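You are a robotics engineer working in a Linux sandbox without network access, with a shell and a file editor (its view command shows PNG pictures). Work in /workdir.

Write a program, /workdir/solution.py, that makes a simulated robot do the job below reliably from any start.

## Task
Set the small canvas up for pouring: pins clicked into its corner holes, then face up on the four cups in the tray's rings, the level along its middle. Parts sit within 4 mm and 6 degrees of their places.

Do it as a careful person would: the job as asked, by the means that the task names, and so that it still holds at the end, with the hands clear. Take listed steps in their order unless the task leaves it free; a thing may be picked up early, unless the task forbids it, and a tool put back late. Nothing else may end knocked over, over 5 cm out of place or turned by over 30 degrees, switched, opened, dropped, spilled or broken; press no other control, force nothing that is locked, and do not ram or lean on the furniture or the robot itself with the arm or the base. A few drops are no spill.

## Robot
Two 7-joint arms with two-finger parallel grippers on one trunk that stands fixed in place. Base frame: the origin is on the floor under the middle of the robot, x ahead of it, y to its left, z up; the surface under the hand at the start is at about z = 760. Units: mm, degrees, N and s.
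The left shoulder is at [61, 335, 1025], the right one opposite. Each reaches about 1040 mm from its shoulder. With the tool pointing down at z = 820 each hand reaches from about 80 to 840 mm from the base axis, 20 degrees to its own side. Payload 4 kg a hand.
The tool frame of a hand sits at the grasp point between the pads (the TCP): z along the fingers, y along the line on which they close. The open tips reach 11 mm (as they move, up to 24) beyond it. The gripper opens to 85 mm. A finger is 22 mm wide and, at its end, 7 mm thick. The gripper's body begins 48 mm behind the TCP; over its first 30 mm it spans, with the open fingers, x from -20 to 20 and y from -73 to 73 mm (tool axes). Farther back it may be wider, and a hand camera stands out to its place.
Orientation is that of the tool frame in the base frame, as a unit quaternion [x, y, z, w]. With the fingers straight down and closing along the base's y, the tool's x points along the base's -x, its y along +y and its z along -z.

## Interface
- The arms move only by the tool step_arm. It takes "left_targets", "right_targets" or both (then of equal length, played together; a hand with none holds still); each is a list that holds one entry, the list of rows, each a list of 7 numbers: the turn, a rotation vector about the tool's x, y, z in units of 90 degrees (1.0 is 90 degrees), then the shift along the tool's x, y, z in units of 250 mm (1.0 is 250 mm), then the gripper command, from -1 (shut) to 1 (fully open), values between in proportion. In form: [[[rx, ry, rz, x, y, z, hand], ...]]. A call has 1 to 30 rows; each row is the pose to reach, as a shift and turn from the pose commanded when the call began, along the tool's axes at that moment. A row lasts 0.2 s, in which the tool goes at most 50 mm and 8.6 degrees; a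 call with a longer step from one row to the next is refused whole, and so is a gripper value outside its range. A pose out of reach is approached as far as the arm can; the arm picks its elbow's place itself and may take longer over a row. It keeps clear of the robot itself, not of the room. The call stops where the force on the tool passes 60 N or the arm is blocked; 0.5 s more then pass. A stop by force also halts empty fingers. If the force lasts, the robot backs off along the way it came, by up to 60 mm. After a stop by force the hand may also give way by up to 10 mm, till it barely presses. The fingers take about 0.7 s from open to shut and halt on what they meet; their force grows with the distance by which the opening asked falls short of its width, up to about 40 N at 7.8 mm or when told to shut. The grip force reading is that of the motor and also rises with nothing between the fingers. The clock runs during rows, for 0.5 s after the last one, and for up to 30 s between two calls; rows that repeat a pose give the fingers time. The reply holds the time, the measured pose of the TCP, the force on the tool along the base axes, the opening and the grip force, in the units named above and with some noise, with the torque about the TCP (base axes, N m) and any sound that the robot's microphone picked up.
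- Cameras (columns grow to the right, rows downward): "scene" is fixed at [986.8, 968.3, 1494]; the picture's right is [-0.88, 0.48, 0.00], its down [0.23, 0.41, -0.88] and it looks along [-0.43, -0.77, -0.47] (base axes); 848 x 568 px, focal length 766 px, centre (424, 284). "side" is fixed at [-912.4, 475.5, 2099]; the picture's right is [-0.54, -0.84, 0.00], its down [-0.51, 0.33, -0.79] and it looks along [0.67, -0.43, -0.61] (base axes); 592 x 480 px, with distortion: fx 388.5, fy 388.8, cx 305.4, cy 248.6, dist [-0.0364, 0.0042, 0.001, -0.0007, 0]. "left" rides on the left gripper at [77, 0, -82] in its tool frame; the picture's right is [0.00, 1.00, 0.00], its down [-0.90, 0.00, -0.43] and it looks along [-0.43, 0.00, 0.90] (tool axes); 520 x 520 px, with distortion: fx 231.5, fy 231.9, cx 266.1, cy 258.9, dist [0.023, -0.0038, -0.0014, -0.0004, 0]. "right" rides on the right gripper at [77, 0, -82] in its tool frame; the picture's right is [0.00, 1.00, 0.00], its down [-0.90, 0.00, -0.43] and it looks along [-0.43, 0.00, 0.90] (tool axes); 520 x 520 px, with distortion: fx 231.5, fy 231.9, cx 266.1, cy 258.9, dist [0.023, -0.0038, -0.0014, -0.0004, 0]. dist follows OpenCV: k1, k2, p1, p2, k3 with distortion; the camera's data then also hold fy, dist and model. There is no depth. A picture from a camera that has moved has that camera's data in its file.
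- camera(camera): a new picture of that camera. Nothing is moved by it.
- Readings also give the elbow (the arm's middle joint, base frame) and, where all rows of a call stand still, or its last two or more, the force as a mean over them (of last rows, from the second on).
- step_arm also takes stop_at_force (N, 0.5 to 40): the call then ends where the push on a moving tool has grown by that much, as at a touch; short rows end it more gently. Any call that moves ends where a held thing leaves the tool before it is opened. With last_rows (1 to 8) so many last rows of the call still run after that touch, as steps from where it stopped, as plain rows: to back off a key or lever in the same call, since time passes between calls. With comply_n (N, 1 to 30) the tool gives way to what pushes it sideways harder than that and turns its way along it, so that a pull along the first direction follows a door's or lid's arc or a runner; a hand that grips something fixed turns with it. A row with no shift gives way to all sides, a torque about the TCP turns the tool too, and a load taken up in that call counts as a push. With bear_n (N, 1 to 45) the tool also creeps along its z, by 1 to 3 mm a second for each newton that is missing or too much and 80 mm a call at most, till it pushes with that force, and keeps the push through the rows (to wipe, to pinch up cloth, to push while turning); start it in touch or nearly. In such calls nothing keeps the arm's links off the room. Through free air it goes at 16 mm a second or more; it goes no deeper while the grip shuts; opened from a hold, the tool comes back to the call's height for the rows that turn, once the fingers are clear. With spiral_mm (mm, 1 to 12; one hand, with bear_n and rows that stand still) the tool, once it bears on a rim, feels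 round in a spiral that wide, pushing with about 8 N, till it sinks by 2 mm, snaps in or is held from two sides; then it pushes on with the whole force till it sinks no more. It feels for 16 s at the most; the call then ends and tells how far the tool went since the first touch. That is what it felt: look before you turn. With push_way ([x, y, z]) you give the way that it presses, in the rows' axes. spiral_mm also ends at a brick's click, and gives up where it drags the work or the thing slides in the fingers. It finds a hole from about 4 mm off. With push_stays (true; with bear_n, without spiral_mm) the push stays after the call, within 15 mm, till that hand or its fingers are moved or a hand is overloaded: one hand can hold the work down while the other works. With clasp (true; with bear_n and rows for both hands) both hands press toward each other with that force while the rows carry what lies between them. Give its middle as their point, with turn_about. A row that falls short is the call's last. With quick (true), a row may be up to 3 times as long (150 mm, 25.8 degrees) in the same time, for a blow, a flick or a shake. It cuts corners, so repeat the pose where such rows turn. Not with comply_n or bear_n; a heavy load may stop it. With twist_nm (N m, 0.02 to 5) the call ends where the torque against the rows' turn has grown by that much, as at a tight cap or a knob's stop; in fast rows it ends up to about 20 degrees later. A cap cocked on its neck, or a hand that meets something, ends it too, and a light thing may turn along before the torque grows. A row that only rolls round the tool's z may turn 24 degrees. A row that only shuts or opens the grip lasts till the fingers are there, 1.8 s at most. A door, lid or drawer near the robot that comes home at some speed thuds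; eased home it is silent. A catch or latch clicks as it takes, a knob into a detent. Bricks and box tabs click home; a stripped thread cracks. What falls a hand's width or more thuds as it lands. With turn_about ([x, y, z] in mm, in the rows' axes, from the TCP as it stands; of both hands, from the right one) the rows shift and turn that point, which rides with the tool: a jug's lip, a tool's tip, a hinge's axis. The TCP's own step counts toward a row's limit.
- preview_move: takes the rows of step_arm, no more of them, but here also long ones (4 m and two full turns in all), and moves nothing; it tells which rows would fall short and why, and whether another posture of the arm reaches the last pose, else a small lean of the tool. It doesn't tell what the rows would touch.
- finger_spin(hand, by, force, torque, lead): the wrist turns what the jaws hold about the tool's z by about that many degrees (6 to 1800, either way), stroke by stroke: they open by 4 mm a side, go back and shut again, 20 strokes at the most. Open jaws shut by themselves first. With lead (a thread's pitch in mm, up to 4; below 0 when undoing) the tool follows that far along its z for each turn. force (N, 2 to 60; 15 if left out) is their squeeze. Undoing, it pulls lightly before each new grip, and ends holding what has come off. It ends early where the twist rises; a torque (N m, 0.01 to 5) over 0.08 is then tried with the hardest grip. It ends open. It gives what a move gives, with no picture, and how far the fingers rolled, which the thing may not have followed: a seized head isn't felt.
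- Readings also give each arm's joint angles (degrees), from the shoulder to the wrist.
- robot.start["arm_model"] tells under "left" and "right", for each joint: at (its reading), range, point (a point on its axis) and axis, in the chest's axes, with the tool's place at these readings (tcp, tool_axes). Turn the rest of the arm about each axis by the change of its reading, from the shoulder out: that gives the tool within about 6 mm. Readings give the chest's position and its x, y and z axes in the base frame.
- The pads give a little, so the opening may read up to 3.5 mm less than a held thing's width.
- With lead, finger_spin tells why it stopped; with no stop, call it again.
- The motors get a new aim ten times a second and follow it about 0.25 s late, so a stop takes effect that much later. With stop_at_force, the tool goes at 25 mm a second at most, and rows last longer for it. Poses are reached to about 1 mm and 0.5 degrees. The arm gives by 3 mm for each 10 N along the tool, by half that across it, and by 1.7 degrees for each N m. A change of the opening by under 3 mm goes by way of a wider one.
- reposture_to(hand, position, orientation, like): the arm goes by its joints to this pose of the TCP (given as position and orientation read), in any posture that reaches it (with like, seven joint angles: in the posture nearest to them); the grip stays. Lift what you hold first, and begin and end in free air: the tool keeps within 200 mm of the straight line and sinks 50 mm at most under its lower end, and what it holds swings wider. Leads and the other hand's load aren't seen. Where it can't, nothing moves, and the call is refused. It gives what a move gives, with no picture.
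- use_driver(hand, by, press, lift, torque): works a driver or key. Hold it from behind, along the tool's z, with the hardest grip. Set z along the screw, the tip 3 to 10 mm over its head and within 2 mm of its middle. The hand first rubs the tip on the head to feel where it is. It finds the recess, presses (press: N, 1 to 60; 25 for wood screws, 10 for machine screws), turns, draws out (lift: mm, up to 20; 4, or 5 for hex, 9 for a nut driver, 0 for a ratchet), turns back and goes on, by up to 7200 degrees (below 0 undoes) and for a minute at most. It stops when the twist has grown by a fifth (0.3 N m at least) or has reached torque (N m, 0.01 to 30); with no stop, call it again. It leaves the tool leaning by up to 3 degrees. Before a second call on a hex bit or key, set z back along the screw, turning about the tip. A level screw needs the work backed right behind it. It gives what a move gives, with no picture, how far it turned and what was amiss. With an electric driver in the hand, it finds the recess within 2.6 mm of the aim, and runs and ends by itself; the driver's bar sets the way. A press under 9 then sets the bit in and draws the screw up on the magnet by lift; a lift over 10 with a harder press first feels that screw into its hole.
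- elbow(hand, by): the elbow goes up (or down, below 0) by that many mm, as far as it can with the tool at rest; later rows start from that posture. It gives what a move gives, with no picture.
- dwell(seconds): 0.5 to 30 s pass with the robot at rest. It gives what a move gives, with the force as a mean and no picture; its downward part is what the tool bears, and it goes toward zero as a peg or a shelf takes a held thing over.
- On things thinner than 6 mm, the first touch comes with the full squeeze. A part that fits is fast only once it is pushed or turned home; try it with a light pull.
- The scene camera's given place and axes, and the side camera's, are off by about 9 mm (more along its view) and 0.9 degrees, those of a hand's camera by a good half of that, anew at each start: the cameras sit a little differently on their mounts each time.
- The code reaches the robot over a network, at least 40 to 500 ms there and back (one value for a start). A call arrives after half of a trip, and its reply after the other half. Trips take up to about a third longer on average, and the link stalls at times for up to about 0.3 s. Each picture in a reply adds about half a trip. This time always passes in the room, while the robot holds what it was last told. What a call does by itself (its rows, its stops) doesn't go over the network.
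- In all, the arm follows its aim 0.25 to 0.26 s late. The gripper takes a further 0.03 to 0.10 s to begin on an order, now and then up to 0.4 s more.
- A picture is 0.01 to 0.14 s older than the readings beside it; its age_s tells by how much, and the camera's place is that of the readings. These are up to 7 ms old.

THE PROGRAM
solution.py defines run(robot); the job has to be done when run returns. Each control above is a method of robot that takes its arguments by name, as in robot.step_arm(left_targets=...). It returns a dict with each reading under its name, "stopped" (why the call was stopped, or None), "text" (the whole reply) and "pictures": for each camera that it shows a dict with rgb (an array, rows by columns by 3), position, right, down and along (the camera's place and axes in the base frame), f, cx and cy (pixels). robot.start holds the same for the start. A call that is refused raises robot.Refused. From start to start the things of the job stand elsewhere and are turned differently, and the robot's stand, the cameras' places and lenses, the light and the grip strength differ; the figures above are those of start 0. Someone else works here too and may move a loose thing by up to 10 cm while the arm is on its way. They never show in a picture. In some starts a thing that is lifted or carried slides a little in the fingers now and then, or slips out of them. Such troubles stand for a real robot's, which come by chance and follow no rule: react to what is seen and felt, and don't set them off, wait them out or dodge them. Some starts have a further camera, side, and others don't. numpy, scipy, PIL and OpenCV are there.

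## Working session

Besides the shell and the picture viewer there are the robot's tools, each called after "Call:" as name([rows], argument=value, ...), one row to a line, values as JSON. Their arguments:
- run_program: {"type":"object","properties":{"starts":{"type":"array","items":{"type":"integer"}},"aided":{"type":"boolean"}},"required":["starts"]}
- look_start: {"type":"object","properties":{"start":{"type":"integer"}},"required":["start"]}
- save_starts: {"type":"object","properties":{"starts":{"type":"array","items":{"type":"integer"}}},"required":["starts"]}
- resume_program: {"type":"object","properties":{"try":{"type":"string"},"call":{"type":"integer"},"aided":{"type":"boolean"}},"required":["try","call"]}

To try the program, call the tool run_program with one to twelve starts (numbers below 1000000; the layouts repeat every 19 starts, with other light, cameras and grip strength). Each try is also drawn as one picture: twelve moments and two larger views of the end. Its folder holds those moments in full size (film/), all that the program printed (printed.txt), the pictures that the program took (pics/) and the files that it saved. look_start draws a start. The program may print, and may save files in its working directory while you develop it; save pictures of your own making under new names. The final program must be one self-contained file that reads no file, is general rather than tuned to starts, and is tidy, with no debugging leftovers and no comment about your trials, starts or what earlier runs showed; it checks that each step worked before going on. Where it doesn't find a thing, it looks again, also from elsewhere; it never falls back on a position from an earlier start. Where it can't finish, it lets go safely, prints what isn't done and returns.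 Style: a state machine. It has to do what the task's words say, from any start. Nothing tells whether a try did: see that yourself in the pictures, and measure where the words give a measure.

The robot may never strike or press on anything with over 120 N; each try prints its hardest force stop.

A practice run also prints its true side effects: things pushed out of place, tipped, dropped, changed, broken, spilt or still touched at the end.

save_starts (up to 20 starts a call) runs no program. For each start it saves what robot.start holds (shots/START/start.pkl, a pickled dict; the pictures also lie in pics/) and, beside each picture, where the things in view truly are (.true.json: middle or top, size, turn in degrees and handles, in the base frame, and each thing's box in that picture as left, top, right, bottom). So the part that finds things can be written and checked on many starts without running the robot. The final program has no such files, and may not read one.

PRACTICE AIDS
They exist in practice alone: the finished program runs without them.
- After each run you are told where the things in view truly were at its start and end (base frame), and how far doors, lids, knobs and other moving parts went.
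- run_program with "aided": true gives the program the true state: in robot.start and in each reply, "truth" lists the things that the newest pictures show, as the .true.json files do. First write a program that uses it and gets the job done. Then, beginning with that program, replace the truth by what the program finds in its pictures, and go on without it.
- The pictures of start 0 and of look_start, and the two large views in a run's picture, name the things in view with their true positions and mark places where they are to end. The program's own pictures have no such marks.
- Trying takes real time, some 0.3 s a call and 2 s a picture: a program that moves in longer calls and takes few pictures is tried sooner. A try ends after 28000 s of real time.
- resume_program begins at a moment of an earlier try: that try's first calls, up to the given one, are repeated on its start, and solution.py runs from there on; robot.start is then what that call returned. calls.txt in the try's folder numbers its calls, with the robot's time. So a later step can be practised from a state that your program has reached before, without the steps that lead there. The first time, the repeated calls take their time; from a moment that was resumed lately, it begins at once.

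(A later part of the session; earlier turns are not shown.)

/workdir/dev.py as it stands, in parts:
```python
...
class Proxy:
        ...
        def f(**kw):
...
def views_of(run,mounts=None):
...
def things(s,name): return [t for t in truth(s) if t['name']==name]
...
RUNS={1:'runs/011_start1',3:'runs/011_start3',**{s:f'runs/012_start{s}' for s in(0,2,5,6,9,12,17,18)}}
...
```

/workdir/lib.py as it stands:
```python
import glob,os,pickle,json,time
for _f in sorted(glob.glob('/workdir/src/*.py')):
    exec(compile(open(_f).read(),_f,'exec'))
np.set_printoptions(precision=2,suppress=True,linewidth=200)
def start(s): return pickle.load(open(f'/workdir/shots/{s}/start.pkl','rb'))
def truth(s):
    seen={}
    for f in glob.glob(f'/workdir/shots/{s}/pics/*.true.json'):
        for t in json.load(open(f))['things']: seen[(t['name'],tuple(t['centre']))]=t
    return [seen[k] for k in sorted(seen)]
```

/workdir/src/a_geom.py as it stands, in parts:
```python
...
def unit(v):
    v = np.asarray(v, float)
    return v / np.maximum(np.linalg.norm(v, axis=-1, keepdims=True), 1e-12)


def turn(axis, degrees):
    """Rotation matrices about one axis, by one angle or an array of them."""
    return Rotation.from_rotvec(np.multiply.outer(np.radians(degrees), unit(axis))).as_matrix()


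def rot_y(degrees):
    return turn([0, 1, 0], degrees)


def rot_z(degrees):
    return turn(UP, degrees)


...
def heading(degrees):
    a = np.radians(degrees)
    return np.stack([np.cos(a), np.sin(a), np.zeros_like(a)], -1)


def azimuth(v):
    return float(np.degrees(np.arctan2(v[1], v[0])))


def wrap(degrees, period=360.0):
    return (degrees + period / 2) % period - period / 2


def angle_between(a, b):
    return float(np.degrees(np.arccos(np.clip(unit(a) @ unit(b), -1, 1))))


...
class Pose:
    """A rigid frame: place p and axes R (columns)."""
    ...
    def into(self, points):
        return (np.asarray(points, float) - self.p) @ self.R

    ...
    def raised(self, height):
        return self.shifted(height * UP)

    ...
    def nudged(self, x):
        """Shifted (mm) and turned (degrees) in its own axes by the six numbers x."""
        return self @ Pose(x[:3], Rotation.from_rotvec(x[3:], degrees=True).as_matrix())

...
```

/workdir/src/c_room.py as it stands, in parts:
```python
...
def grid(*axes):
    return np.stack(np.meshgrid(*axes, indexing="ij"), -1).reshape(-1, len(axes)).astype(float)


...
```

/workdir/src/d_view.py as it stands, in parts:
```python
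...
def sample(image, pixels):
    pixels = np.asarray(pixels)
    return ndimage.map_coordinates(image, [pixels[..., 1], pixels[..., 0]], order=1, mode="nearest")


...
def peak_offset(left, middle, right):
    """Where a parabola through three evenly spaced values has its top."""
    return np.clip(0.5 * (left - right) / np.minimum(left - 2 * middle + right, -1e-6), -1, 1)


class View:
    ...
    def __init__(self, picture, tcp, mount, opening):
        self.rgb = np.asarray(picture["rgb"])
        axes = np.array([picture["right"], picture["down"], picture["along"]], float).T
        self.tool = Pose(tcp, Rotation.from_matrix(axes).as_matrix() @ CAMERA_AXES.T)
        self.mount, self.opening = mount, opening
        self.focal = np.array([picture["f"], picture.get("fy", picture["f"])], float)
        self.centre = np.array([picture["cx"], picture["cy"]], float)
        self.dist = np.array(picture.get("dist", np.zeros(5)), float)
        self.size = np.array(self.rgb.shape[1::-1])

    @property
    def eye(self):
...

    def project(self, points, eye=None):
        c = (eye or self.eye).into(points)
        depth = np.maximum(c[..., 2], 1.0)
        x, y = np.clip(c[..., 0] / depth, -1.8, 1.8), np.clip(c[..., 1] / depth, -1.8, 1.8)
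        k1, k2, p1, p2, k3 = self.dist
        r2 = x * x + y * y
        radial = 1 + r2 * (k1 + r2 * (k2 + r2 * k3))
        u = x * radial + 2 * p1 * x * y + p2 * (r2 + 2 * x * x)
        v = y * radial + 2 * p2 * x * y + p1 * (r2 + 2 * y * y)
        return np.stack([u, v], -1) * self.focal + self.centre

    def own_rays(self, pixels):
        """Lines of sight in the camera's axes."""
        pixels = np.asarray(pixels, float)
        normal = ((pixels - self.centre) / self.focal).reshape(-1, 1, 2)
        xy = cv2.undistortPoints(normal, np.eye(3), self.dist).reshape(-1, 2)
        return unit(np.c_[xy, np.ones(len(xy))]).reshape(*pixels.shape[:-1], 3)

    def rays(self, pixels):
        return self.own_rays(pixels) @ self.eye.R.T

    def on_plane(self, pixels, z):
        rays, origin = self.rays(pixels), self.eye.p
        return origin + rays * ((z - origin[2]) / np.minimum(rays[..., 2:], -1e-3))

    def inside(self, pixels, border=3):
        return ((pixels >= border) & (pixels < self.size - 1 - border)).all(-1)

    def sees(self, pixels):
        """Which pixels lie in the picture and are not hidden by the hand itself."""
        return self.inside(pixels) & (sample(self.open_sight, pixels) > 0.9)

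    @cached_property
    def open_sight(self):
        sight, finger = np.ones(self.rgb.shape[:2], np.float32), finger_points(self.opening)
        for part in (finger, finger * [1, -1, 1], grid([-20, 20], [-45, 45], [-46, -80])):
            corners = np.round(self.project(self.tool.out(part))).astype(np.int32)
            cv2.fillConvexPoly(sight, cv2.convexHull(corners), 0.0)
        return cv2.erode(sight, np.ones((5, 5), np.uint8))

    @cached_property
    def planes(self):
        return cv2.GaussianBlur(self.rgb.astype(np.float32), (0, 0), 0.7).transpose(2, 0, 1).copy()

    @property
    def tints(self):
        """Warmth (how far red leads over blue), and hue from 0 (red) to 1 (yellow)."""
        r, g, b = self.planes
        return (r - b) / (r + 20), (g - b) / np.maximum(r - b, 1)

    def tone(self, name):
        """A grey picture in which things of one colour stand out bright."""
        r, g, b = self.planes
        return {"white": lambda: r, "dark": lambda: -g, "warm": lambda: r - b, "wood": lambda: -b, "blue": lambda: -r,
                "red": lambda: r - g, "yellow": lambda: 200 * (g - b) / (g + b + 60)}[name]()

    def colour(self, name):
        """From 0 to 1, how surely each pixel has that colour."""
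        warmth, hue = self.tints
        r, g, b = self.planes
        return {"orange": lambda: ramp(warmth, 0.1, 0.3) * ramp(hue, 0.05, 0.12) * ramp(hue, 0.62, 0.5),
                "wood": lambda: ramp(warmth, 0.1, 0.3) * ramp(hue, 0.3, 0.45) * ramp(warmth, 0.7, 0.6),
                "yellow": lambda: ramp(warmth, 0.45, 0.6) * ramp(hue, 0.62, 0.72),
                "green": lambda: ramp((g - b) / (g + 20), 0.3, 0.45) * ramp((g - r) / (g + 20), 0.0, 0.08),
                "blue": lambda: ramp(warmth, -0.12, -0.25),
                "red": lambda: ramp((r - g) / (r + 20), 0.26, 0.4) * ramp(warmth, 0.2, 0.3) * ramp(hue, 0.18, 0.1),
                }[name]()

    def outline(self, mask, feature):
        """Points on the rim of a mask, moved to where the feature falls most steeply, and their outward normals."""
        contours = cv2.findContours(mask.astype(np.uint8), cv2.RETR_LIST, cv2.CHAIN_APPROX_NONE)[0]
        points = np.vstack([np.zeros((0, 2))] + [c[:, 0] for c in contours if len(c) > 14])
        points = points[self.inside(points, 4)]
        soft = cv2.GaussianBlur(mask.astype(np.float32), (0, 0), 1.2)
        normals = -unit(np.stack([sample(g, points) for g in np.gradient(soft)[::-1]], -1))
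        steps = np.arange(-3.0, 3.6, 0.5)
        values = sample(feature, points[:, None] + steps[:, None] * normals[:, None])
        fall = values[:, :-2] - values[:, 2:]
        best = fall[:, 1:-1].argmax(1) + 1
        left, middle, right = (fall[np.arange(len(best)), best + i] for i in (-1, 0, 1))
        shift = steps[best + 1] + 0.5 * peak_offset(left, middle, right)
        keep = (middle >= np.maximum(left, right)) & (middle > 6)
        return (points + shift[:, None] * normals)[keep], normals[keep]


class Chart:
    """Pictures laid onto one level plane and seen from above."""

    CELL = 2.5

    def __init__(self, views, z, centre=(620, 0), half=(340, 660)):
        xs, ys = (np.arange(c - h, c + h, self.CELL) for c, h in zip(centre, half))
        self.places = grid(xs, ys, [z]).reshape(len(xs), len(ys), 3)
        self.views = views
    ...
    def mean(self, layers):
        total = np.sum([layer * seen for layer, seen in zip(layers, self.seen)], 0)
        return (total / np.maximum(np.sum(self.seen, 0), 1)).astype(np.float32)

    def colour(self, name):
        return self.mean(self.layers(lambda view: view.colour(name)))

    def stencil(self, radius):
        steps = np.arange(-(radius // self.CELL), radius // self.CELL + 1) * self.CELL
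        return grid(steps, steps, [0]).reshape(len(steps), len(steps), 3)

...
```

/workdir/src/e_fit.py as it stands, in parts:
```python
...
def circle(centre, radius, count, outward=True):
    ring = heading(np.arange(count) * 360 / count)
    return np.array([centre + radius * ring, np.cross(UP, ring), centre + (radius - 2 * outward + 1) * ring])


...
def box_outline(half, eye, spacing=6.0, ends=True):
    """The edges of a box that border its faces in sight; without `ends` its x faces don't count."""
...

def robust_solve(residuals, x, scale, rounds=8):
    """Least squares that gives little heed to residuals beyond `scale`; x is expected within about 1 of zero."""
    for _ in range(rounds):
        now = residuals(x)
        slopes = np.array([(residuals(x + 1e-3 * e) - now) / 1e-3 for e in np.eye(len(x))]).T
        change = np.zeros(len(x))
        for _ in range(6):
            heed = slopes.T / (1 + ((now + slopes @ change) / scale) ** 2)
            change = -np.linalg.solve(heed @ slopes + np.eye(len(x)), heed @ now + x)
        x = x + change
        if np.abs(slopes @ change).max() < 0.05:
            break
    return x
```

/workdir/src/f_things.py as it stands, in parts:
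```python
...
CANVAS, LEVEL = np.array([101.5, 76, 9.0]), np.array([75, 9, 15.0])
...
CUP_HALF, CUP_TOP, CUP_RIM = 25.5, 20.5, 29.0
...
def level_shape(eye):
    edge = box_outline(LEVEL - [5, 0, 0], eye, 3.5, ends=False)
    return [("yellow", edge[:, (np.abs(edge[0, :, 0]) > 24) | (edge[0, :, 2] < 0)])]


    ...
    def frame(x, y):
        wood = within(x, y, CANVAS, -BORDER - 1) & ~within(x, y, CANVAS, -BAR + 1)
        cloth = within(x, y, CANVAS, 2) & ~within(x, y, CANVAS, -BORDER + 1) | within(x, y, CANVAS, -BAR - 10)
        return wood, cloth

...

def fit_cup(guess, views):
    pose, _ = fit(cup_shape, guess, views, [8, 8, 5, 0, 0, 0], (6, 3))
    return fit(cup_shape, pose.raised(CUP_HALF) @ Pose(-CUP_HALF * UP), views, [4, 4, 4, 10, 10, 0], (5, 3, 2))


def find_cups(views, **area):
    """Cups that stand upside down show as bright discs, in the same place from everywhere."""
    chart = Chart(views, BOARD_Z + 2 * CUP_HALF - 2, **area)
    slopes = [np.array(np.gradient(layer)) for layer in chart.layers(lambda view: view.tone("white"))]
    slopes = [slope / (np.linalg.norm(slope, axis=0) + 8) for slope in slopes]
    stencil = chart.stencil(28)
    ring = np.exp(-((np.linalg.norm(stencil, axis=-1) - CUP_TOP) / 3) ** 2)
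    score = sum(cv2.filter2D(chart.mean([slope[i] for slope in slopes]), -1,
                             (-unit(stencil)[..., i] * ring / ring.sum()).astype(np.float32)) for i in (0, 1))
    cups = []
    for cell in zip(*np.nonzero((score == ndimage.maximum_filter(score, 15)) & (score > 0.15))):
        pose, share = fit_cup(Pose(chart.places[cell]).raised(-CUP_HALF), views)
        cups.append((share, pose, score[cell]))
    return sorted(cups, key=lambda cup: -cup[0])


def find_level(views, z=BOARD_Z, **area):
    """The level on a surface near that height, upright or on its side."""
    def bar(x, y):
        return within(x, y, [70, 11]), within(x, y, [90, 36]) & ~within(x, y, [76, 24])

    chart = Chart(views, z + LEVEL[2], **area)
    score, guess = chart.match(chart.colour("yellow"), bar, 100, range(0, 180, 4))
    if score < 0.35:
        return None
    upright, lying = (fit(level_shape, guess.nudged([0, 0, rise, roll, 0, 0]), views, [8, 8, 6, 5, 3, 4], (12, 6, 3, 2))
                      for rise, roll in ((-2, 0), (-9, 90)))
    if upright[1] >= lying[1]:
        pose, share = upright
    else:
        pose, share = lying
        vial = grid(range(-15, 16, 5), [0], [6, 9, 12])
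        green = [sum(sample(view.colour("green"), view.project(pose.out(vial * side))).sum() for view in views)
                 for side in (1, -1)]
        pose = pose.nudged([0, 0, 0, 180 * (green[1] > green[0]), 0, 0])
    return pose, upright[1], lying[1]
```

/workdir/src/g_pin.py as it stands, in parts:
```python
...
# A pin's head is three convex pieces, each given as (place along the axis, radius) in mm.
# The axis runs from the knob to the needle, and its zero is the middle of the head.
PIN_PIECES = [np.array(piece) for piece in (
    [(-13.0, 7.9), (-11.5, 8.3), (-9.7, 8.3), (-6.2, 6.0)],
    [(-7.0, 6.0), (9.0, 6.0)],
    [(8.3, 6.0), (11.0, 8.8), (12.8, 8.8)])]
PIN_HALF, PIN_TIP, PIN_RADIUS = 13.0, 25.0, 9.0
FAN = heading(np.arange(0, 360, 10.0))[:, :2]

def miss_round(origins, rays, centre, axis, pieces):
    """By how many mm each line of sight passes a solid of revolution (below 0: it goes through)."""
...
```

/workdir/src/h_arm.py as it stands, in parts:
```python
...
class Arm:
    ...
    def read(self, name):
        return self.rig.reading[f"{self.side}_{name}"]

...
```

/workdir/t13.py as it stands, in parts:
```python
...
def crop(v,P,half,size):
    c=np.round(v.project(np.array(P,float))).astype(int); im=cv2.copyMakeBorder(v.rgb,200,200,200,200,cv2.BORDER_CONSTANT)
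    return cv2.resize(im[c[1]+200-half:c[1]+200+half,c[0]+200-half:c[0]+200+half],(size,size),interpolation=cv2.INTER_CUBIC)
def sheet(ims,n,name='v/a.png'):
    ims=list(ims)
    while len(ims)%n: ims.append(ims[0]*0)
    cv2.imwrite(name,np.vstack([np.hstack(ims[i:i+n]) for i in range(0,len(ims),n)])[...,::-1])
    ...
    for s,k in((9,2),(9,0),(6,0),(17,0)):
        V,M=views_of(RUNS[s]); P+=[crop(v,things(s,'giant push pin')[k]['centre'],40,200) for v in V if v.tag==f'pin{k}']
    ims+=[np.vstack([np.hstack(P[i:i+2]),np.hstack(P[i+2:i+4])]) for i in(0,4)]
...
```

View /workdir/v/a.png

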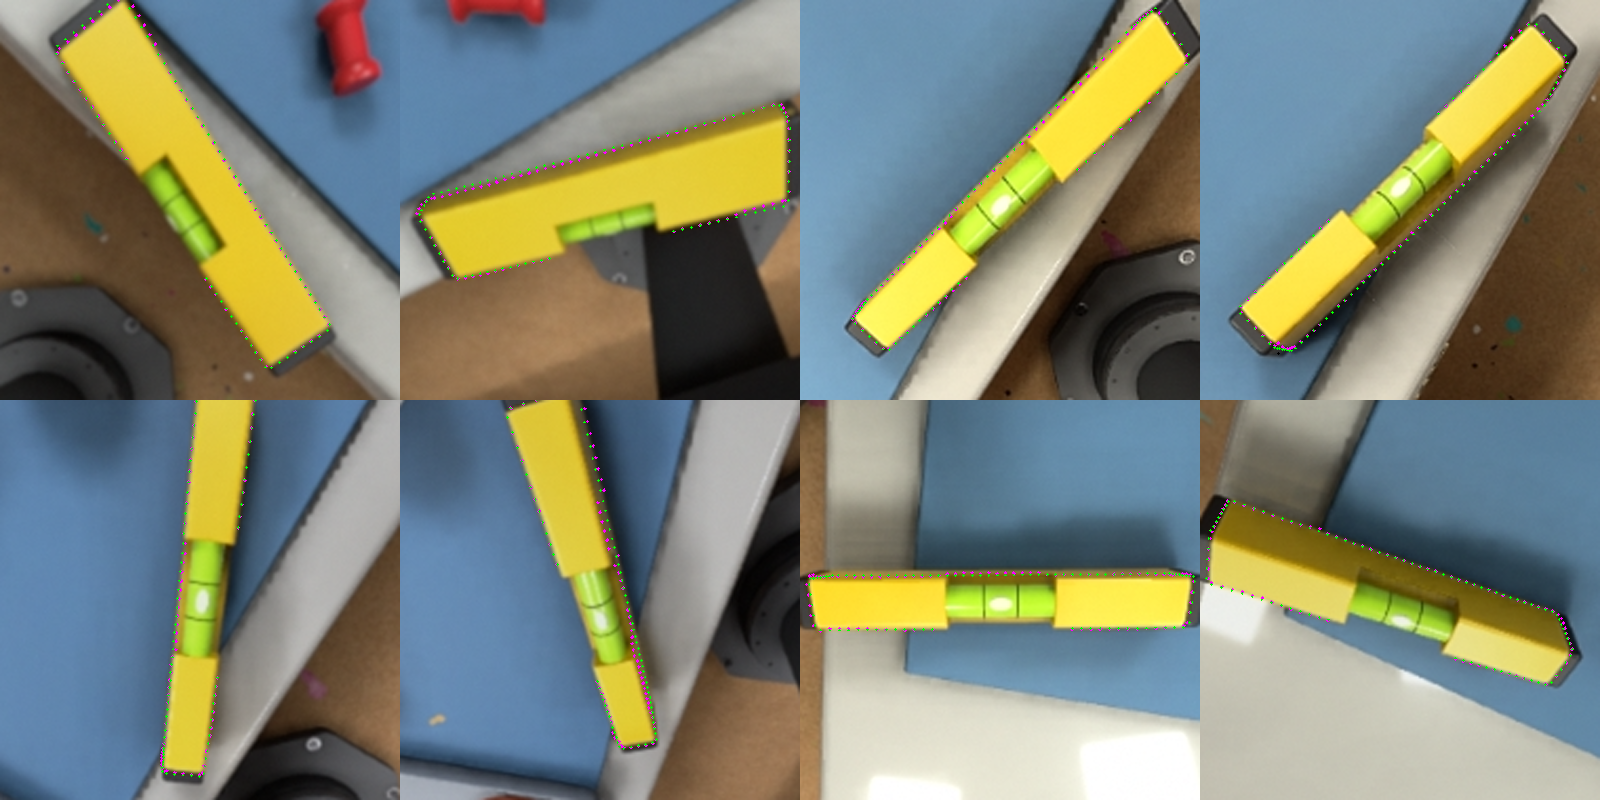

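```bash
cd /workdir; python3 - <<'E'
s=open('src/f_things.py').read()
s=s.replace("box_outline(LEVEL - [5, 0, 0], eye, 3.5, ends=False)","box_outline(LEVEL - [5, 0.6, 0.6], eye, 3.5, ends=False)")
a=s.index('    upright, lying = (fit')
s=s[:a]+'''    vial, best = grid(range(-16, 17, 4), [0], [9]), (1.0, None)
    for rise, roll in ((-2, 0), (-9, 90), (-9, -90)):
        start = guess.nudged([0, 0, rise, roll, 0, 0])
        pose, share = fit(level_shape, start, views, [8, 6, 6, 0.3, 2, 2], (12, 6, 3, 2))
        green = max(sample(view.colour("green"), view.project(pose.out(vial))).mean() for view in views)
        best = max(best, (share + green, pose), key=lambda option: option[0])
    return best[1]


'''
open('src/f_things.py','w').write(s)
s=open('src/g_pin.py').read()
s=s.replace("FAN = heading(np.arange(0, 360, 10.0))[:, :2]","FAN = heading(np.arange(0, 360, 12.0))[:, :2]")
s=s.replace("# The axis runs from the knob to the needle, and its zero is the middle of the head.","# A pin's x runs from the knob to the needle, and its frame sits in the middle of the head.")
s+='''def pin_pose(centre, axis):
    """A pin's frame, with its y level."""
    axis = unit(axis)
    return Pose(centre, rot_z(azimuth(axis)) @ rot_y(-np.degrees(np.arcsin(axis[2]))))


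class PinOutlines:
    """The outlines of red things round a place, gathered from several pictures."""

    def __init__(self, views, centre, radius=24.0):
        self.views, parts = [], [np.zeros((0, 7))]
        for view in views:
            eye = view.eye
            pixel_size = np.linalg.norm(centre - eye.p) / view.focal[0]
            rays = view.rays(view.red_outline)
            rays = rays[np.linalg.norm(np.cross(rays, centre - eye.p), axis=1) < radius]
            if len(rays) > 12:
                self.views.append(view)
                parts.append(np.c_[0 * rays + eye.p, rays, np.full(len(rays), pixel_size)])
        self.origins, self.rays, self.pixel_sizes = np.split(np.vstack(parts), [3, 6], 1)

    def misses(self, pose):
        return miss_round(self.origins, self.rays, pose.p, pose.R[:, 0], PIN_PIECES) / self.pixel_sizes[:, 0]

    def fit(self, guess, slack, scales=(2.0, 0.5)):
        """The best pose near the guess, and how well it suits outlines and colour (0 to 1)."""
        if not self.views:
            return guess, 0.0
        spread, x = np.insert(np.array(slack, float), 3, 0.0), np.zeros(6)
        for scale in scales:
            x = robust_solve(lambda x: self.misses(guess.nudged(x * spread)), x, scale, 6)
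        pose = guess.nudged(x * spread)
        body = pose.out(grid([-10, -5, 0, 5, 10], [0], [0]))
        red = np.median([sample(view.colour("red"), view.project(body)).mean() for view in self.views])
        return pose, float(np.mean(np.exp(-(self.misses(pose) / 0.6) ** 2)) * min(1.0, red / 0.8))


def needle_evidence(pose, views):
    """How much a thin line stands out where the needle would be."""
    evidence = []
    for view in views:
        across = unit(np.cross(pose.R[:, 0], pose.p - view.eye.p))
        needle = pose.out(grid(np.arange(16.0, 23.5), [0], [0]))
        strip = view.project(needle[:, None] + np.arange(-3.5, 3.6, 0.5)[:, None] * across)
        values = sample(view.planes[1], strip)
        ridge = np.abs(values[:, 4:-4] - (values[:, :-8] + values[:, 8:]) / 2) - np.abs(values[:, :-8] - values[:, 8:]) / 2
        evidence.append(np.maximum(ridge.max(1), 0).mean())
    return float(np.mean(evidence))


def fit_pin(views, centre):
    """The pose of a loose pin round a place, however it lies, and how well it suits."""
    outlines = PinOutlines(views, centre)
    axes = [*heading(np.arange(0, 180, 45.0)), UP]
    pose, _ = max((outlines.fit(pin_pose(centre, axis), [6, 6, 6, 20, 30], [2.0]) for axis in axes), key=lambda f: f[1])
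    both = [outlines.fit(pin_pose(pose.p, way * pose.R[:, 0]), [3, 3, 3, 10, 10], (1.0, 0.5)) for way in (1, -1)]
    both = [(p,q,needle_evidence(p,outlines.views) if outlines.views else 0) for p,q in both]
    return both


def find_red_spots(views, **area):
    """Places just over the table that are red from wherever they are seen."""
    chart = Chart(views, BOARD_Z + 6, **area)
    red = cv2.GaussianBlur(chart.colour("red"), (0, 0), 2.0)
    return [(chart.places[cell], red[cell]) for cell in zip(*np.nonzero((red == ndimage.maximum_filter(red, 9)) & (red > 0.15)))]


'''
open('src/g_pin.py','w').write(s)
s=open('src/d_view.py').read()
a=s.index('    def outline'); b=s.index('class Chart')
s=s[:a]+'''    @cached_property
    def red_outline(self):
        """Pixels on the rims of red things, moved to where the red falls off most steeply."""
        mask = (self.colour("red") > 0.5).astype(np.uint8)
        contours = cv2.findContours(mask, cv2.RETR_EXTERNAL, cv2.CHAIN_APPROX_NONE)[0]
        points = np.vstack([np.zeros((0, 2))] + [c[:, 0] for c in contours if len(c) > 14])
        points = points[self.inside(points, 4)]
        soft = cv2.GaussianBlur(mask.astype(np.float32), (0, 0), 1.2)
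        normals = -unit(np.stack([sample(g, points) for g in np.gradient(soft)[::-1]], -1))
        steps = np.arange(-3.0, 3.6, 0.5)
        values = sample(self.tone("red"), points[:, None] + steps[:, None] * normals[:, None])
        fall = values[:, :-2] - values[:, 2:]
        best = fall[:, 1:-1].argmax(1) + 1
        left, middle, right = (fall[np.arange(len(best)), best + i] for i in (-1, 0, 1))
        shift = steps[best + 1] + 0.5 * peak_offset(left, middle, right)
        return (points + shift[:, None] * normals)[(middle >= np.maximum(left, right)) & (middle > 6)]


'''+s[b:]
s=s.replace('''        pixels = np.asarray(pixels, float)
        normal = ((pixels - self.centre) / self.focal).reshape(-1, 1, 2)
        xy = cv2.undistortPoints(normal, np.eye(3), self.dist).reshape(-1, 2)
        return unit(np.c_[xy, np.ones(len(xy))]).reshape(*pixels.shape[:-1], 3)

    def rays(self, pixels):
        return self.own_rays(pixels) @ self.eye.R.T

    def on_plane(self, pixels, z):
        rays, origin = self.rays(pixels), self.eye.p
        return origin + rays * ((z - origin[2]) / np.minimum(rays[..., 2:], -1e-3))
''','''        if len(pixels) == 0:
            return np.zeros((0, 3))
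        xy = cv2.undistortPoints(((pixels - self.centre) / self.focal)[:, None], np.eye(3), self.dist)[:, 0]
        return unit(np.c_[xy, np.ones(len(xy))]) @ self.eye.R.T
''').replace('''    def own_rays(self, pixels):
        """Lines of sight in the camera's axes."""''','''    def rays(self, pixels):
        """Lines of sight in the base frame."""''')
s=s.replace("def project(self, points, eye=None):\n        c = (eye or self.eye).into(points)","def project(self, points):\n        c = self.eye.into(points)")
s=s.replace('''    def tone(self, name):
        """A grey picture in which things of one colour stand out bright."""
''','''    def _tone(self, name):
        """A grey picture in which things of one colour stand out bright."""
''').replace("    def colour(self, name):\n        \"\"\"From 0","    def _colour(self, name):\n        \"\"\"From 0")
s=s.replace("        self.size = np.array(self.rgb.shape[1::-1])\n","        self.size = np.array(self.rgb.shape[1::-1])\n        self.tone, self.colour = lru_cache(self._tone), lru_cache(self._colour)\n")
open('src/d_view.py','w').write(s)
E
cat > t16.py <<'E'
from dev import *
def err(P,t):
    if P is None: return 'None'
    return '%4.1f %4.1f %4.1f|%4.1f t%4.1f'%(*(P.p-t['centre']),wrap(P.yaw-t['yaw'],180),angle_between(P.R[:,2],UP))
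MO=pickle.load(open('mounts.pkl','rb'))
for s,run in RUNS.items():
    V,M=views_of(run,MO[s]); t0=time.time()
    S=[v for v in V if v.tag=='survey']; g=lambda n:things(s,n)[0]; T=lambda t:[v for v in V if v.tag==t]
    l=find_level(S); l2=find_level(T('level0'),centre=l.p[:2],half=(150,150))
    print(s,'level',err(l,g('pocket level')),'close',err(l2,g('pocket level')),'%.1fs'%(time.time()-t0))
    cups=find_cups(S); out='';out2=''
    for q,P,sc in cups[:6]:
        ts=things(s,'riser cup'); k=int(np.argmin([np.linalg.norm(P.p-t['centre']) for t in ts])); t=ts[k]
        if np.linalg.norm(P.p-t['centre'])>20: out+=' FALSE(%.2f %.2f %s)'%(q,sc,np.round(P.p)); continue
        P2,q2=fit_cup(P,T(f'cup{k}'))
        out+=' (%.2f %.2f %.1f %.0f/%d)'%(q,sc,np.linalg.norm(P.p-t['centre']),angle_between(P.R[:,2],UP),t['tilt'])
        out2+=' (%.2f %4.1f %4.1f %4.1f %.0f/%d)'%(q2,*(P2.p-t['centre']),angle_between(P2.R[:,2],UP),t['tilt'])
    print('   cups',len(cups),out,'%.1fs'%(time.time()-t0)); print('      ',out2)
E
python3 t16.py
```

```text
1 level -0.3  1.3  3.4| 0.6 t 0.8 close  0.8 -0.3  1.7| 0.3 t 0.5 2.1s
   cups 118  (0.97 0.56 2.3 13/14) (0.90 0.70 0.3 0/0) (0.85 0.61 0.8 0/0) (0.84 0.70 0.5 0/0) FALSE(0.30 0.19 [491. 611. 797.]) FALSE(0.29 0.19 [471. 619. 791.]) 23.0s
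        (0.56 -0.6  1.9 -2.1 9/14) (0.95 -0.5 -0.3  0.6 0/0) (0.89 -0.1 -0.2  0.7 0/0) (0.90 -0.1 -0.4  0.8 0/0)
3 level -0.2  0.8  3.9| 0.5 t90.0 close -0.6  0.8  1.4| 0.1 t89.9 2.2s
   cups 113  (0.83 0.71 0.4 1/0) (0.82 0.70 0.4 1/0) (0.78 0.50 0.9 11/10) (0.74 0.47 1.5 13/12) FALSE(0.27 0.43 [ 752. -526.  793.]) FALSE(0.26 0.30 [ 782. -623.  791.]) 33.3s
        (0.95 -0.1 -0.3  0.9 0/0) (0.95 -0.3 -0.2  1.4 0/0) (0.94  0.3 -0.1  0.8 11/10) (0.52 -0.4  2.9 -1.1 8/12)
0 level -0.1  0.0  1.3|-0.6 t 0.2 close  0.4  0.9 -0.1|-0.7 t 0.5 3.2s
   cups 87  (0.92 0.72 0.3 0/0) (0.91 0.62 0.7 0/0) (0.89 0.64 0.7 0/0) (0.89 0.61 0.5 0/0) FALSE(0.31 0.18 [705. 403. 793.]) FALSE(0.27 0.24 [523. 649. 793.]) 27.0s
        (0.88  0.1 -0.3  0.9 0/0) (0.89  0.0 -0.3  0.0 0/0) (0.90 -0.2 -0.2  0.7 0/0) (0.90  0.1 -0.4  0.5 0/0)
2 level -0.3  0.6  1.6| 0.4 t 0.6 close  0.5  0.9 -0.3| 0.1 t 0.2 3.5s
   cups 109  (0.93 0.73 0.8 0/0) (0.90 0.70 0.4 0/0) (0.87 0.60 0.5 1/0) (0.80 0.50 1.6 10/9) FALSE(0.31 0.19 [506. 651. 796.]) FALSE(0.27 0.20 [ 747. -622.  793.]) 35.3s
        (0.88 -0.0 -0.5  1.4 0/0) (0.86 -0.1 -0.5  1.1 0/0) (0.94 -0.1 -0.4  1.3 0/0) (0.49  0.5  2.4 -3.1 6/9)
5 level  0.6 -0.0 -0.1| 0.1 t 0.1 close  0.3 -0.7 -0.6| 1.1 t 1.6 3.4s
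   cups 83  (0.98 0.67 0.3 0/0) (0.95 0.75 0.6 1/0) (0.95 0.72 1.0 0/0) (0.89 0.50 0.9 11/11) FALSE(0.40 0.44 [ 805. -534.  788.]) FALSE(0.32 0.32 [675. 639. 792.]) 25.7s
        (0.98  0.1  0.1  0.9 0/0) (0.97  0.3 -0.0  0.9 0/0) (0.98  0.2  0.0  0.6 0/0) (0.94 -0.0 -0.2  0.9 12/11)
6 level -0.9  0.5  1.7|-0.2 t 0.7 close  0.2 -2.7  7.4| 0.0 t 2.4 3.3s
   cups 108  (0.93 0.72 1.1 1/0) (0.88 0.61 1.6 0/0) (0.87 0.72 1.0 0/0) (0.73 0.53 0.4 1/0) FALSE(0.34 0.46 [ 765. -562.  794.]) FALSE(0.31 0.22 [ 800. -625.  793.]) 30.4s
        (0.94  0.3 -0.2  0.6 0/0) (0.89  0.4  0.1  0.6 0/0) (0.97  0.2 -0.4  1.3 0/0) (0.93  0.0 -0.4  0.9 0/0)
9 level -0.1  0.1  1.3|-0.0 t 0.2 close  0.4  0.1 -0.3| 0.2 t 0.3 3.2s
   cups 102  (0.99 0.72 0.6 0/0) (0.99 0.71 0.8 1/0) (0.97 0.70 0.2 0/0) (0.90 0.48 0.4 0/0) FALSE(0.31 0.24 [ 842. -646.  792.]) FALSE(0.28 0.22 [ 804. -624.  794.]) 30.7s
        (0.99 -0.0 -0.1  0.6 0/0) (0.98  0.0  0.1  0.6 0/0) (0.99  0.1  0.3  0.9 0/0) (0.97 -0.0 -0.0  0.8 0/0)
12 level  0.2  0.0  0.4| 0.3 t 0.1 close  0.5 -0.2 -0.0| 0.1 t 0.3 4.7s
   cups 73  (0.90 0.74 1.0 0/0) (0.88 0.53 1.6 9/9) (0.79 0.49 1.1 15/15) (0.77 0.54 1.0 1/0) FALSE(0.33 0.25 [729. 593. 792.]) FALSE(0.31 0.34 [661. 510. 790.]) 26.7s
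        (0.89 -0.1  0.2  0.2 0/0) (0.56  0.2  1.8 -4.5 7/9) (0.46 -1.5 -0.3 -4.0 11/15) (0.95 -0.1  0.0  0.5 0/0)
17 level  0.9  0.0  0.9|-0.5 t 0.3 close -0.1 -0.6  1.3|-0.2 t 0.0 2.9s
   cups 99  (0.98 0.66 0.5 0/0) (0.97 0.66 0.9 0/0) (0.93 0.49 0.3 10/10) (0.77 0.42 0.8 0/0) FALSE(0.49 0.29 [ 764. -488.  799.]) FALSE(0.33 0.25 [ 798. -539.  790.]) 25.5s
        (1.00  0.1 -0.3  0.4 0/0) (0.98  0.3 -0.2  0.5 0/0) (0.60 -0.4  2.5 -0.5 3/10) (0.89  0.0  0.0 -0.0 0/0)
18 level -0.9  0.7 -0.4| 0.2 t 0.1 close -0.5 -0.6  2.0| 0.6 t 0.4 2.0s
   cups 83  (0.90 0.67 0.6 0/0) (0.86 0.33 1.2 1/0) (0.85 0.56 0.4 0/0) (0.85 0.54 0.5 0/0) FALSE(0.37 0.19 [781. 657. 791.]) FALSE(0.32 0.25 [779. -38. 798.]) 16.0s
        (0.85 -0.1  0.3  1.0 0/0) (0.98 -0.1  0.2  0.9 0/0) (0.78  0.0  0.3  1.2 0/0) (0.87 -0.1  0.2  0.7 0/0)
```

```bash
cd /workdir; python3 - <<'E'
s=open('src/e_fit.py').read()
s=s.replace('''def robust_solve''','''def best_of(fits):
    """Of several (pose, merit) pairs, the one with the most merit."""
    return max(fits, key=lambda pair: pair[1], default=(None, 0.0))


def refit(shape, guess, views, slack, good=0.85):
    """Fit with an ever wider search, until the shape holds well."""
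    fits = []
    for reaches in ((2.5, 2), (5, 3, 2), (9, 5, 3, 2), (16, 9, 5, 3, 2)):
        fits.append(fit(shape, guess, views, slack, reaches))
        if fits[-1][1] >= good:
            break
    return best_of(fits)


def robust_solve''')
open('src/e_fit.py','w').write(s)
s=open('src/f_things.py').read()
a=s.index('def fit_cup'); b=s.index('def find_cups')
s=s[:a]+'''def fit_cup(guess, views):
    return refit(cup_shape, guess, views, [4, 4, 3, 8, 8, 0])


'''+s[b:]
a=s.index('    cups = []'); b=s.index('def find_level')
s=s[:a]+'''    cups = [fit_cup(Pose(place).raised(-CUP_HALF), views) for place in chart.peaks(score, 0.27)[:9]]
    return sorted(cups, key=lambda cup: -cup[1])


'''+s[b:]
a=s.index('    vial, best = ')
s=s[:a]+'''    vial, fits = grid(range(-16, 17, 4), [0], [9]), []
    for support in supports:
        for half, roll in ((LEVEL[2], 0), (LEVEL[1], 90), (LEVEL[1], -90)):
            start = guess.nudged([0, 0, support + half - guess.p[2], roll, 0, 0])
            slack = [8, 6, 0.5, 0.3, 1, 2] if roll == 0 else [8, 0.5, 6, 0.3, 2, 1]
            pose, share = fit(level_shape, start, views, slack, (12, 6, 3, 2))
            green = max(sample(view.colour("green"), view.project(pose.out(vial))).mean() for view in views)
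            fits.append((pose, share + green))
    pose, merit = best_of(fits)
    return pose,merit


'''
s=s.replace('''def find_level(views, z=BOARD_Z, **area):
    """The level on a surface near that height, upright or on its side."""''','''def find_level(views, supports=(TABLE_Z, BOARD_Z), **area):
    """The level on a surface at one of those heights, upright or on its side."""''').replace("Chart(views, z + LEVEL[2], **area)","Chart(views, supports[-1] + LEVEL[2], **area)")
open('src/f_things.py','w').write(s)
s=open('src/d_view.py').read()
s=s.replace('''    def stencil(''','''    def peaks(self, image, least):
        """Places where the image is brightest in its neighbourhood, the brightest first."""
        tops = (image == ndimage.maximum_filter(image, 9)) & (image > least)
        return self.places[tops][np.argsort(-image[tops])]

    def stencil(''')
open('src/d_view.py','w').write(s)
E
cat > t16.py <<'E'
from dev import *
MO=pickle.load(open('mounts.pkl','rb'))
for s,run in RUNS.items():
    V,M=views_of(run,MO[s]); t0=time.time()
    S=[v for v in V if v.tag=='survey']; g=lambda n:things(s,n)[0]; T=lambda t:[v for v in V if v.tag==t]
    l,q=find_level(S); l2,q2=find_level(T('level0'),centre=l.p[:2],half=(150,150)); t=g('pocket level')
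    print(s,'level',l.p-t['centre'],'%.2f'%q,l2.p-t['centre'],'%.2f'%q2,'%.1fs'%(time.time()-t0))
    cups=find_cups(S); out='';out2=''
    for P,q in cups[:5]:
        ts=things(s,'riser cup'); k=int(np.argmin([np.linalg.norm(P.p-t['centre']) for t in ts])); t=ts[k]
        if np.linalg.norm(P.p-t['centre'])>20: out+=' FALSE(%.2f)'%(q); continue
        P2,q2=fit_cup(P,T(f'cup{k}'))
        out+=' (%.2f %.1f>%.2f %.1f %.0f/%d)'%(q,np.linalg.norm(P.p-t['centre']),q2,np.linalg.norm((P2.p-t['centre'])[:2]),angle_between(P2.R[:,2],UP),t['tilt'])
    print('   cups',out,'%.1fs'%(time.time()-t0))
E
python3 t16.py
cat > t18.py <<'E'
from dev import *
MO=pickle.load(open('mounts.pkl','rb'))
for s,run in RUNS.items():
    V,M=views_of(run,MO[s]); t0=time.time()
    S=[v for v in V if v.tag=='survey']; T=lambda t:[v for v in V if v.tag==t]; ts=things(s,'giant push pin')
    out=''
    for c,red in find_red_spots(S):
        k=int(np.argmin([np.linalg.norm(c-t['centre']) for t in ts])); t=ts[k]
        a=rot_z(t['yaw'])@turn([1,0,0],-t['tilt'])@UP*1.; a=heading(t['yaw']+90)*np.sin(np.radians(t['tilt']))-UP*np.cos(np.radians(t['tilt']))
        def show(both):
            both=sorted(both,key=lambda b:angle_between(b[0].R[:,0],a)); P=both[0][0]
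            return '%.1f %.0f q%.2f/%.2f n%.0f/%.0f'%(np.linalg.norm(P.p+6*P.R[:,0]-t['centre']),angle_between(P.R[:,0],a),both[0][1],both[1][1],both[0][2],both[1][2])
        b=fit_pin(S,c)
        if np.linalg.norm(c-t['centre'])>20: out+='\n   FALSE %s %.2f q%.2f'%(c,red,max(x[1] for x in b)); continue
        out+='\n   %.2f %s | %s'%(red,show(b),show(fit_pin(T(f'pin{k}'),b[0][0].p)))
    print(s,'%.1fs'%(time.time()-t0),out.replace('\n',' ;'))
E
python3 t18.py
```

```text
1 level [ 0.58 -0.28  0.16] 1.69 [ 0.62 -0.24  0.9 ] 1.48 3.6s
   cups  (0.92 0.3>0.95 0.6 0/0) (0.87 2.3>1.00 0.1 14/14) (0.85 0.8>0.89 0.2 0/0) (0.84 0.5>0.91 0.4 0/0) FALSE(0.21) 8.5s
3 level [ 0.6  -1.34  7.03] 1.69 [-0.82  0.64  0.55] 1.78 3.5s
   cups  (0.83 0.4>0.95 0.3 0/0) (0.82 0.4>0.95 0.4 0/0) (0.79 0.9>0.94 0.4 11/10) (0.73 1.5>0.97 0.7 12/12) FALSE(0.33) 9.1s
0 level [-0.16 -0.09  0.43] 1.73 [ 0.37  0.9  -0.01] 1.35 2.9s
   cups  (0.93 0.5>0.89 0.3 0/0) (0.92 0.4>0.88 0.3 0/0) (0.91 0.5>0.90 0.4 0/0) (0.90 0.8>0.90 0.3 0/0) FALSE(0.13) 6.9s
2 level [-0.56 -0.3   0.4 ] 1.65 [ 0.45  0.87 -0.13] 1.34 2.5s
   cups  (0.93 0.8>0.88 0.5 0/0) (0.90 0.4>0.86 0.5 0/0) (0.88 0.4>0.94 0.4 0/0) (0.80 1.3>0.87 0.3 9/9) FALSE(0.37) 6.3s
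5 level [ 0.58 -0.01 -0.1 ] 1.85 [ 0.52 -0.5  -0.21] 1.75 3.0s
   cups  (0.98 0.3>0.98 0.2 0/0) (0.96 0.6>0.98 0.3 0/0) (0.95 0.8>0.98 0.2 0/0) (0.87 0.9>0.93 0.2 11/11) FALSE(0.41) 7.2s
6 level [-1.15  0.56  0.53] 1.71 [-0.55  0.5   0.28] 1.44 3.1s
   cups  (0.93 1.1>0.93 0.4 0/0) (0.88 1.6>0.89 0.4 0/0) (0.87 1.0>0.97 0.5 0/0) (0.76 0.8>0.93 0.4 0/0) FALSE(0.24) 7.1s
9 level [-0.21  0.02  0.65] 1.68 [ 1.17 -0.8  -7.94] 1.39 3.8s
   cups  (0.99 0.5>0.99 0.1 0/0) (0.99 0.7>0.98 0.1 0/0) (0.97 0.2>0.99 0.3 0/0) (0.90 0.4>0.97 0.0 0/0) FALSE(0.37) 7.9s
12 level [ 0.18 -0.05  0.15] 1.75 [ 0.55 -0.17  0.  ] 1.90 3.5s
   cups  (0.91 1.1>0.89 0.3 0/0) (0.89 1.7>0.94 0.1 9/9) (0.78 1.1>0.95 0.5 15/15) (0.77 0.9>0.96 0.1 0/0) FALSE(0.31) 7.8s
17 level [0.84 0.06 0.58] 1.84 [ 0.16 -0.33  0.48] 1.71 3.3s
   cups  (0.98 0.5>1.00 0.3 0/0) (0.97 0.9>0.98 0.4 0/0) (0.92 0.3>0.96 0.4 10/10) (0.77 1.0>0.89 0.0 0/0) FALSE(0.34) 8.2s
18 level [-0.85  0.72 -0.19] 1.64 [-0.46 -0.04 -0.11] 1.57 4.1s
   cups  (0.91 0.6>0.85 0.3 0/0) (0.87 1.1>0.98 0.2 0/0) (0.86 0.4>0.79 0.3 0/0) (0.85 0.5>0.87 0.2 0/0) FALSE(0.30) 8.3s
1 4.8s  ;   0.79 11.4 6 q0.41/0.41 n2/6 | 12.9 5 q0.33/0.40 n0/20 ;   0.86 11.6 42 q0.63/0.59 n1/9 | 10.2 41 q0.69/0.78 n2/23 ;   0.84 1.6 6 q0.41/0.40 n12/1 | 0.7 2 q0.51/0.39 n42/0 ;   0.84 11.5 4 q0.62/0.65 n0/7 | 13.6 14 q0.71/0.73 n0/22 ;   FALSE [700. 485. 774.] 0.45 q0.43
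3 3.4s  ;   0.80 13.3 7 q0.66/0.68 n1/7 | 13.6 28 q0.62/0.53 n1/19 ;   0.86 0.3 6 q0.63/0.62 n13/0 | 2.2 1 q0.72/0.56 n33/4 ;   0.81 1.4 3 q0.77/0.73 n12/1 | 0.6 0 q0.66/0.52 n25/2 ;   0.81 1.4 4 q0.71/0.67 n21/1 | 0.6 1 q0.71/0.59 n49/1
0 6.9s  ;   FALSE [372.5 185.  774. ] 0.15 q0.26 ;   0.82 0.9 1 q0.75/0.71 n15/6 | 0.1 0 q0.67/0.54 n8/18 ;   0.82 0.4 1 q0.74/0.72 n28/2 | 0.3 1 q0.71/0.56 n12/1 ;   0.83 0.7 1 q0.78/0.73 n17/2 | 1.5 6 q0.56/0.42 n33/2 ;   0.82 0.5 1 q0.76/0.72 n25/1 | 0.8 1 q0.69/0.56 n50/1 ;   FALSE [597.5 657.5 774. ] 0.19 q0.00 ;   FALSE [627.5 642.5 774. ] 0.30 q0.01 ;   FALSE [687.5 547.5 774. ] 0.41 q0.16 ;   FALSE [707.5 472.5 774. ] 0.19 q0.14 ;   FALSE [717.5 530.  774. ] 0.32 q0.20 ;   FALSE [727.5 512.5 774. ] 0.33 q0.15 ;   FALSE [742.5 455.  774. ] 0.22 q0.16 ;   FALSE [800. 545. 774.] 0.93 q0.48 ;   FALSE [812.5 555.  774. ] 0.93 q0.33
2 4.0s  ;   0.88 11.9 72 q0.72/0.73 n2/4 | 12.0 72 q0.60/0.70 n1/12 ;   0.85 0.7 0 q0.76/0.73 n8/1 | 1.4 1 q0.75/0.60 n49/4 ;   0.84 0.6 1 q0.79/0.74 n13/1 | 0.4 1 q0.70/0.49 n32/1 ;   0.82 11.3 13 q0.65/0.66 n1/11 | 11.4 9 q0.54/0.53 n1/41
5 3.8s  ;   0.87 10.9 40 q0.63/0.67 n1/7 | 11.8 40 q0.53/0.63 n8/16 ;   0.87 11.5 24 q0.63/0.65 n1/8 | 11.9 24 q0.48/0.61 n1/28 ;   0.80 1.4 0 q0.69/0.61 n16/0 | 0.8 1 q0.68/0.57 n73/2 ;   0.84 0.9 2 q0.74/0.70 n11/4 | 0.7 4 q0.70/0.53 n48/1
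6 4.1s  ;   0.88 1.1 2 q0.72/0.73 n8/1 | 0.7 2 q0.73/0.59 n20/1 ;   0.83 1.3 1 q0.71/0.68 n20/3 | 0.9 0 q0.69/0.52 n61/4 ;   0.86 1.2 28 q0.73/0.69 n22/4 | 0.4 28 q0.63/0.52 n67/5 ;   0.84 1.3 2 q0.70/0.67 n29/0 | 0.8 1 q0.69/0.52 n56/3 ;   FALSE [645. 645. 774.] 0.37 q0.14 ;   FALSE [672.5 637.5 774. ] 0.39 q0.16
9 4.1s  ;   0.79 1.2 1 q0.69/0.64 n6/2 | 0.7 2 q0.88/0.63 n5/3 ;   0.82 0.9 9 q0.67/0.67 n5/1 | 2.5 6 q0.54/0.46 n18/2 ;   0.85 11.7 12 q0.57/0.58 n1/2 | 11.6 6 q0.47/0.49 n2/20 ;   0.83 0.3 1 q0.67/0.65 n10/1 | 0.3 1 q0.75/0.56 n14/1 ;   FALSE [630.  612.5 774. ] 0.26 q0.11 ;   FALSE [657.5 602.5 774. ] 0.29 q0.12
12 4.2s  ;   0.80 0.8 2 q0.65/0.62 n19/2 | 0.5 1 q0.70/0.56 n98/3 ;   0.83 0.7 0 q0.71/0.68 n11/1 | 1.4 3 q0.68/0.51 n41/1 ;   0.84 12.0 2 q0.71/0.74 n1/11 | 12.0 3 q0.54/0.67 n1/15 ;   0.82 0.5 1 q0.75/0.74 n26/1 | 0.3 1 q0.68/0.50 n17/1 ;   FALSE [735.  647.5 774. ] 0.42 q0.18 ;   FALSE [767.5 640.  774. ] 0.42 q0.20
17 4.2s  ;   0.87 1.2 20 q0.77/0.74 n8/3 | 0.9 20 q0.68/0.50 n44/2 ;   0.83 11.5 9 q0.67/0.71 n2/6 | 11.6 4 q0.54/0.63 n5/16 ;   0.84 1.1 2 q0.72/0.72 n14/1 | 0.7 1 q0.68/0.52 n39/2 ;   0.81 1.6 1 q0.74/0.71 n23/1 | 1.3 4 q0.67/0.53 n23/1
18 4.4s  ;   0.84 10.7 10 q0.72/0.72 n2/12 | 11.2 5 q0.56/0.73 n2/25 ;   0.82 1.0 3 q0.78/0.72 n27/0 | 0.5 2 q0.64/0.51 n55/1 ;   0.84 0.9 0 q0.73/0.69 n14/0 | 0.6 4 q0.64/0.57 n12/1 ;   0.82 1.0 1 q0.77/0.74 n23/7 | 0.6 1 q0.71/0.58 n20/2
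```

```bash
cd /workdir; cat > t18.py <<'E'
from t13 import *
MO=pickle.load(open('mounts.pkl','rb')); ims=[]
def pin_overlay(v,P,half=26,size=200):
    im=crop(v,P.p,half,size); c=np.round(v.project(P.p)); k=size/2/half
    px=grid(np.arange(size),np.arange(size))[:,::-1]; rays=v.rays((px+.5)/k-.5+c-half)
    m=miss_round(0*rays+v.eye.p,rays,P.p,P.R[:,0],PIN_PIECES).reshape(size,size)
    im[np.abs(m)<.1]=(0,255,0)
    for p in v.red_outline:
        q=np.round((p-c+half+.5)*k-.5).astype(int)
        if (q>=0).all() and (q<size).all(): cv2.circle(im,tuple(int(x) for x in q),1,(255,255,0),-1)
    q=np.round((v.project(P.out([25,0,0]))-c+half+.5)*k-.5).astype(int); cv2.circle(im,tuple(int(x) for x in q),3,(0,255,255),1)
    return im
if __name__=='__main__':
  res=[]
  for s,run in RUNS.items():
    V,M=views_of(run,MO[s]); t0=time.time()
    S=[v for v in V if v.tag=='survey']; T=lambda t:[v for v in V if v.tag==t]; ts=things(s,'giant push pin')
    for k,t in enumerate(ts):
        b=fit_pin(T(f'pin{k}'),np.array(t['centre'])+[2,-2,1]); P,q,n=max(b,key=lambda x:x[1]+.002*x[2]); a=P.R[:,0]
        e=np.linalg.norm(P.p+6*a-t['centre']); ea=wrap(azimuth(a)-t['yaw']-90,180); et=abs(np.degrees(np.arcsin(a[2])))-abs(t['tilt']-90)
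        res.append((s,k,e,ea,et,q))
        if (e>1.3 or abs(et)>3.5 or q<.6) and len(ims)<24: print(s,k,'%.1f %.0f %.0f q%.2f'%(e,ea,et,q)); ims+=[pin_overlay(v,P) for v in T(f'pin{k}')]
  print(np.percentile(np.abs(res),[50,90],axis=0)[:,2:]); sheet(ims,8)
E
python3 t18.py
```

```text
1 0 1.0 1 4 q0.38
1 1 1.8 17 -2 q0.78
1 2 0.9 -0 2 q0.47
1 3 4.9 -3 11 q0.73
3 0 12.7 -2 8 q0.69
3 1 2.2 -1 1 q0.72
0 1 1.5 2 4 q0.55
2 1 1.4 1 -1 q0.75
2 3 1.0 2 6 q0.53
9 0 2.5 -4 3 q0.53
9 1 1.2 -1 1 q0.50
12 1 1.4 1 1 q0.68
17 2 1.4 0 0 q0.67
18 2 0.6 1 4 q0.64
[[ 0.77  0.82  0.95  0.68]
 [ 1.86 17.11  3.73  0.73]]
```

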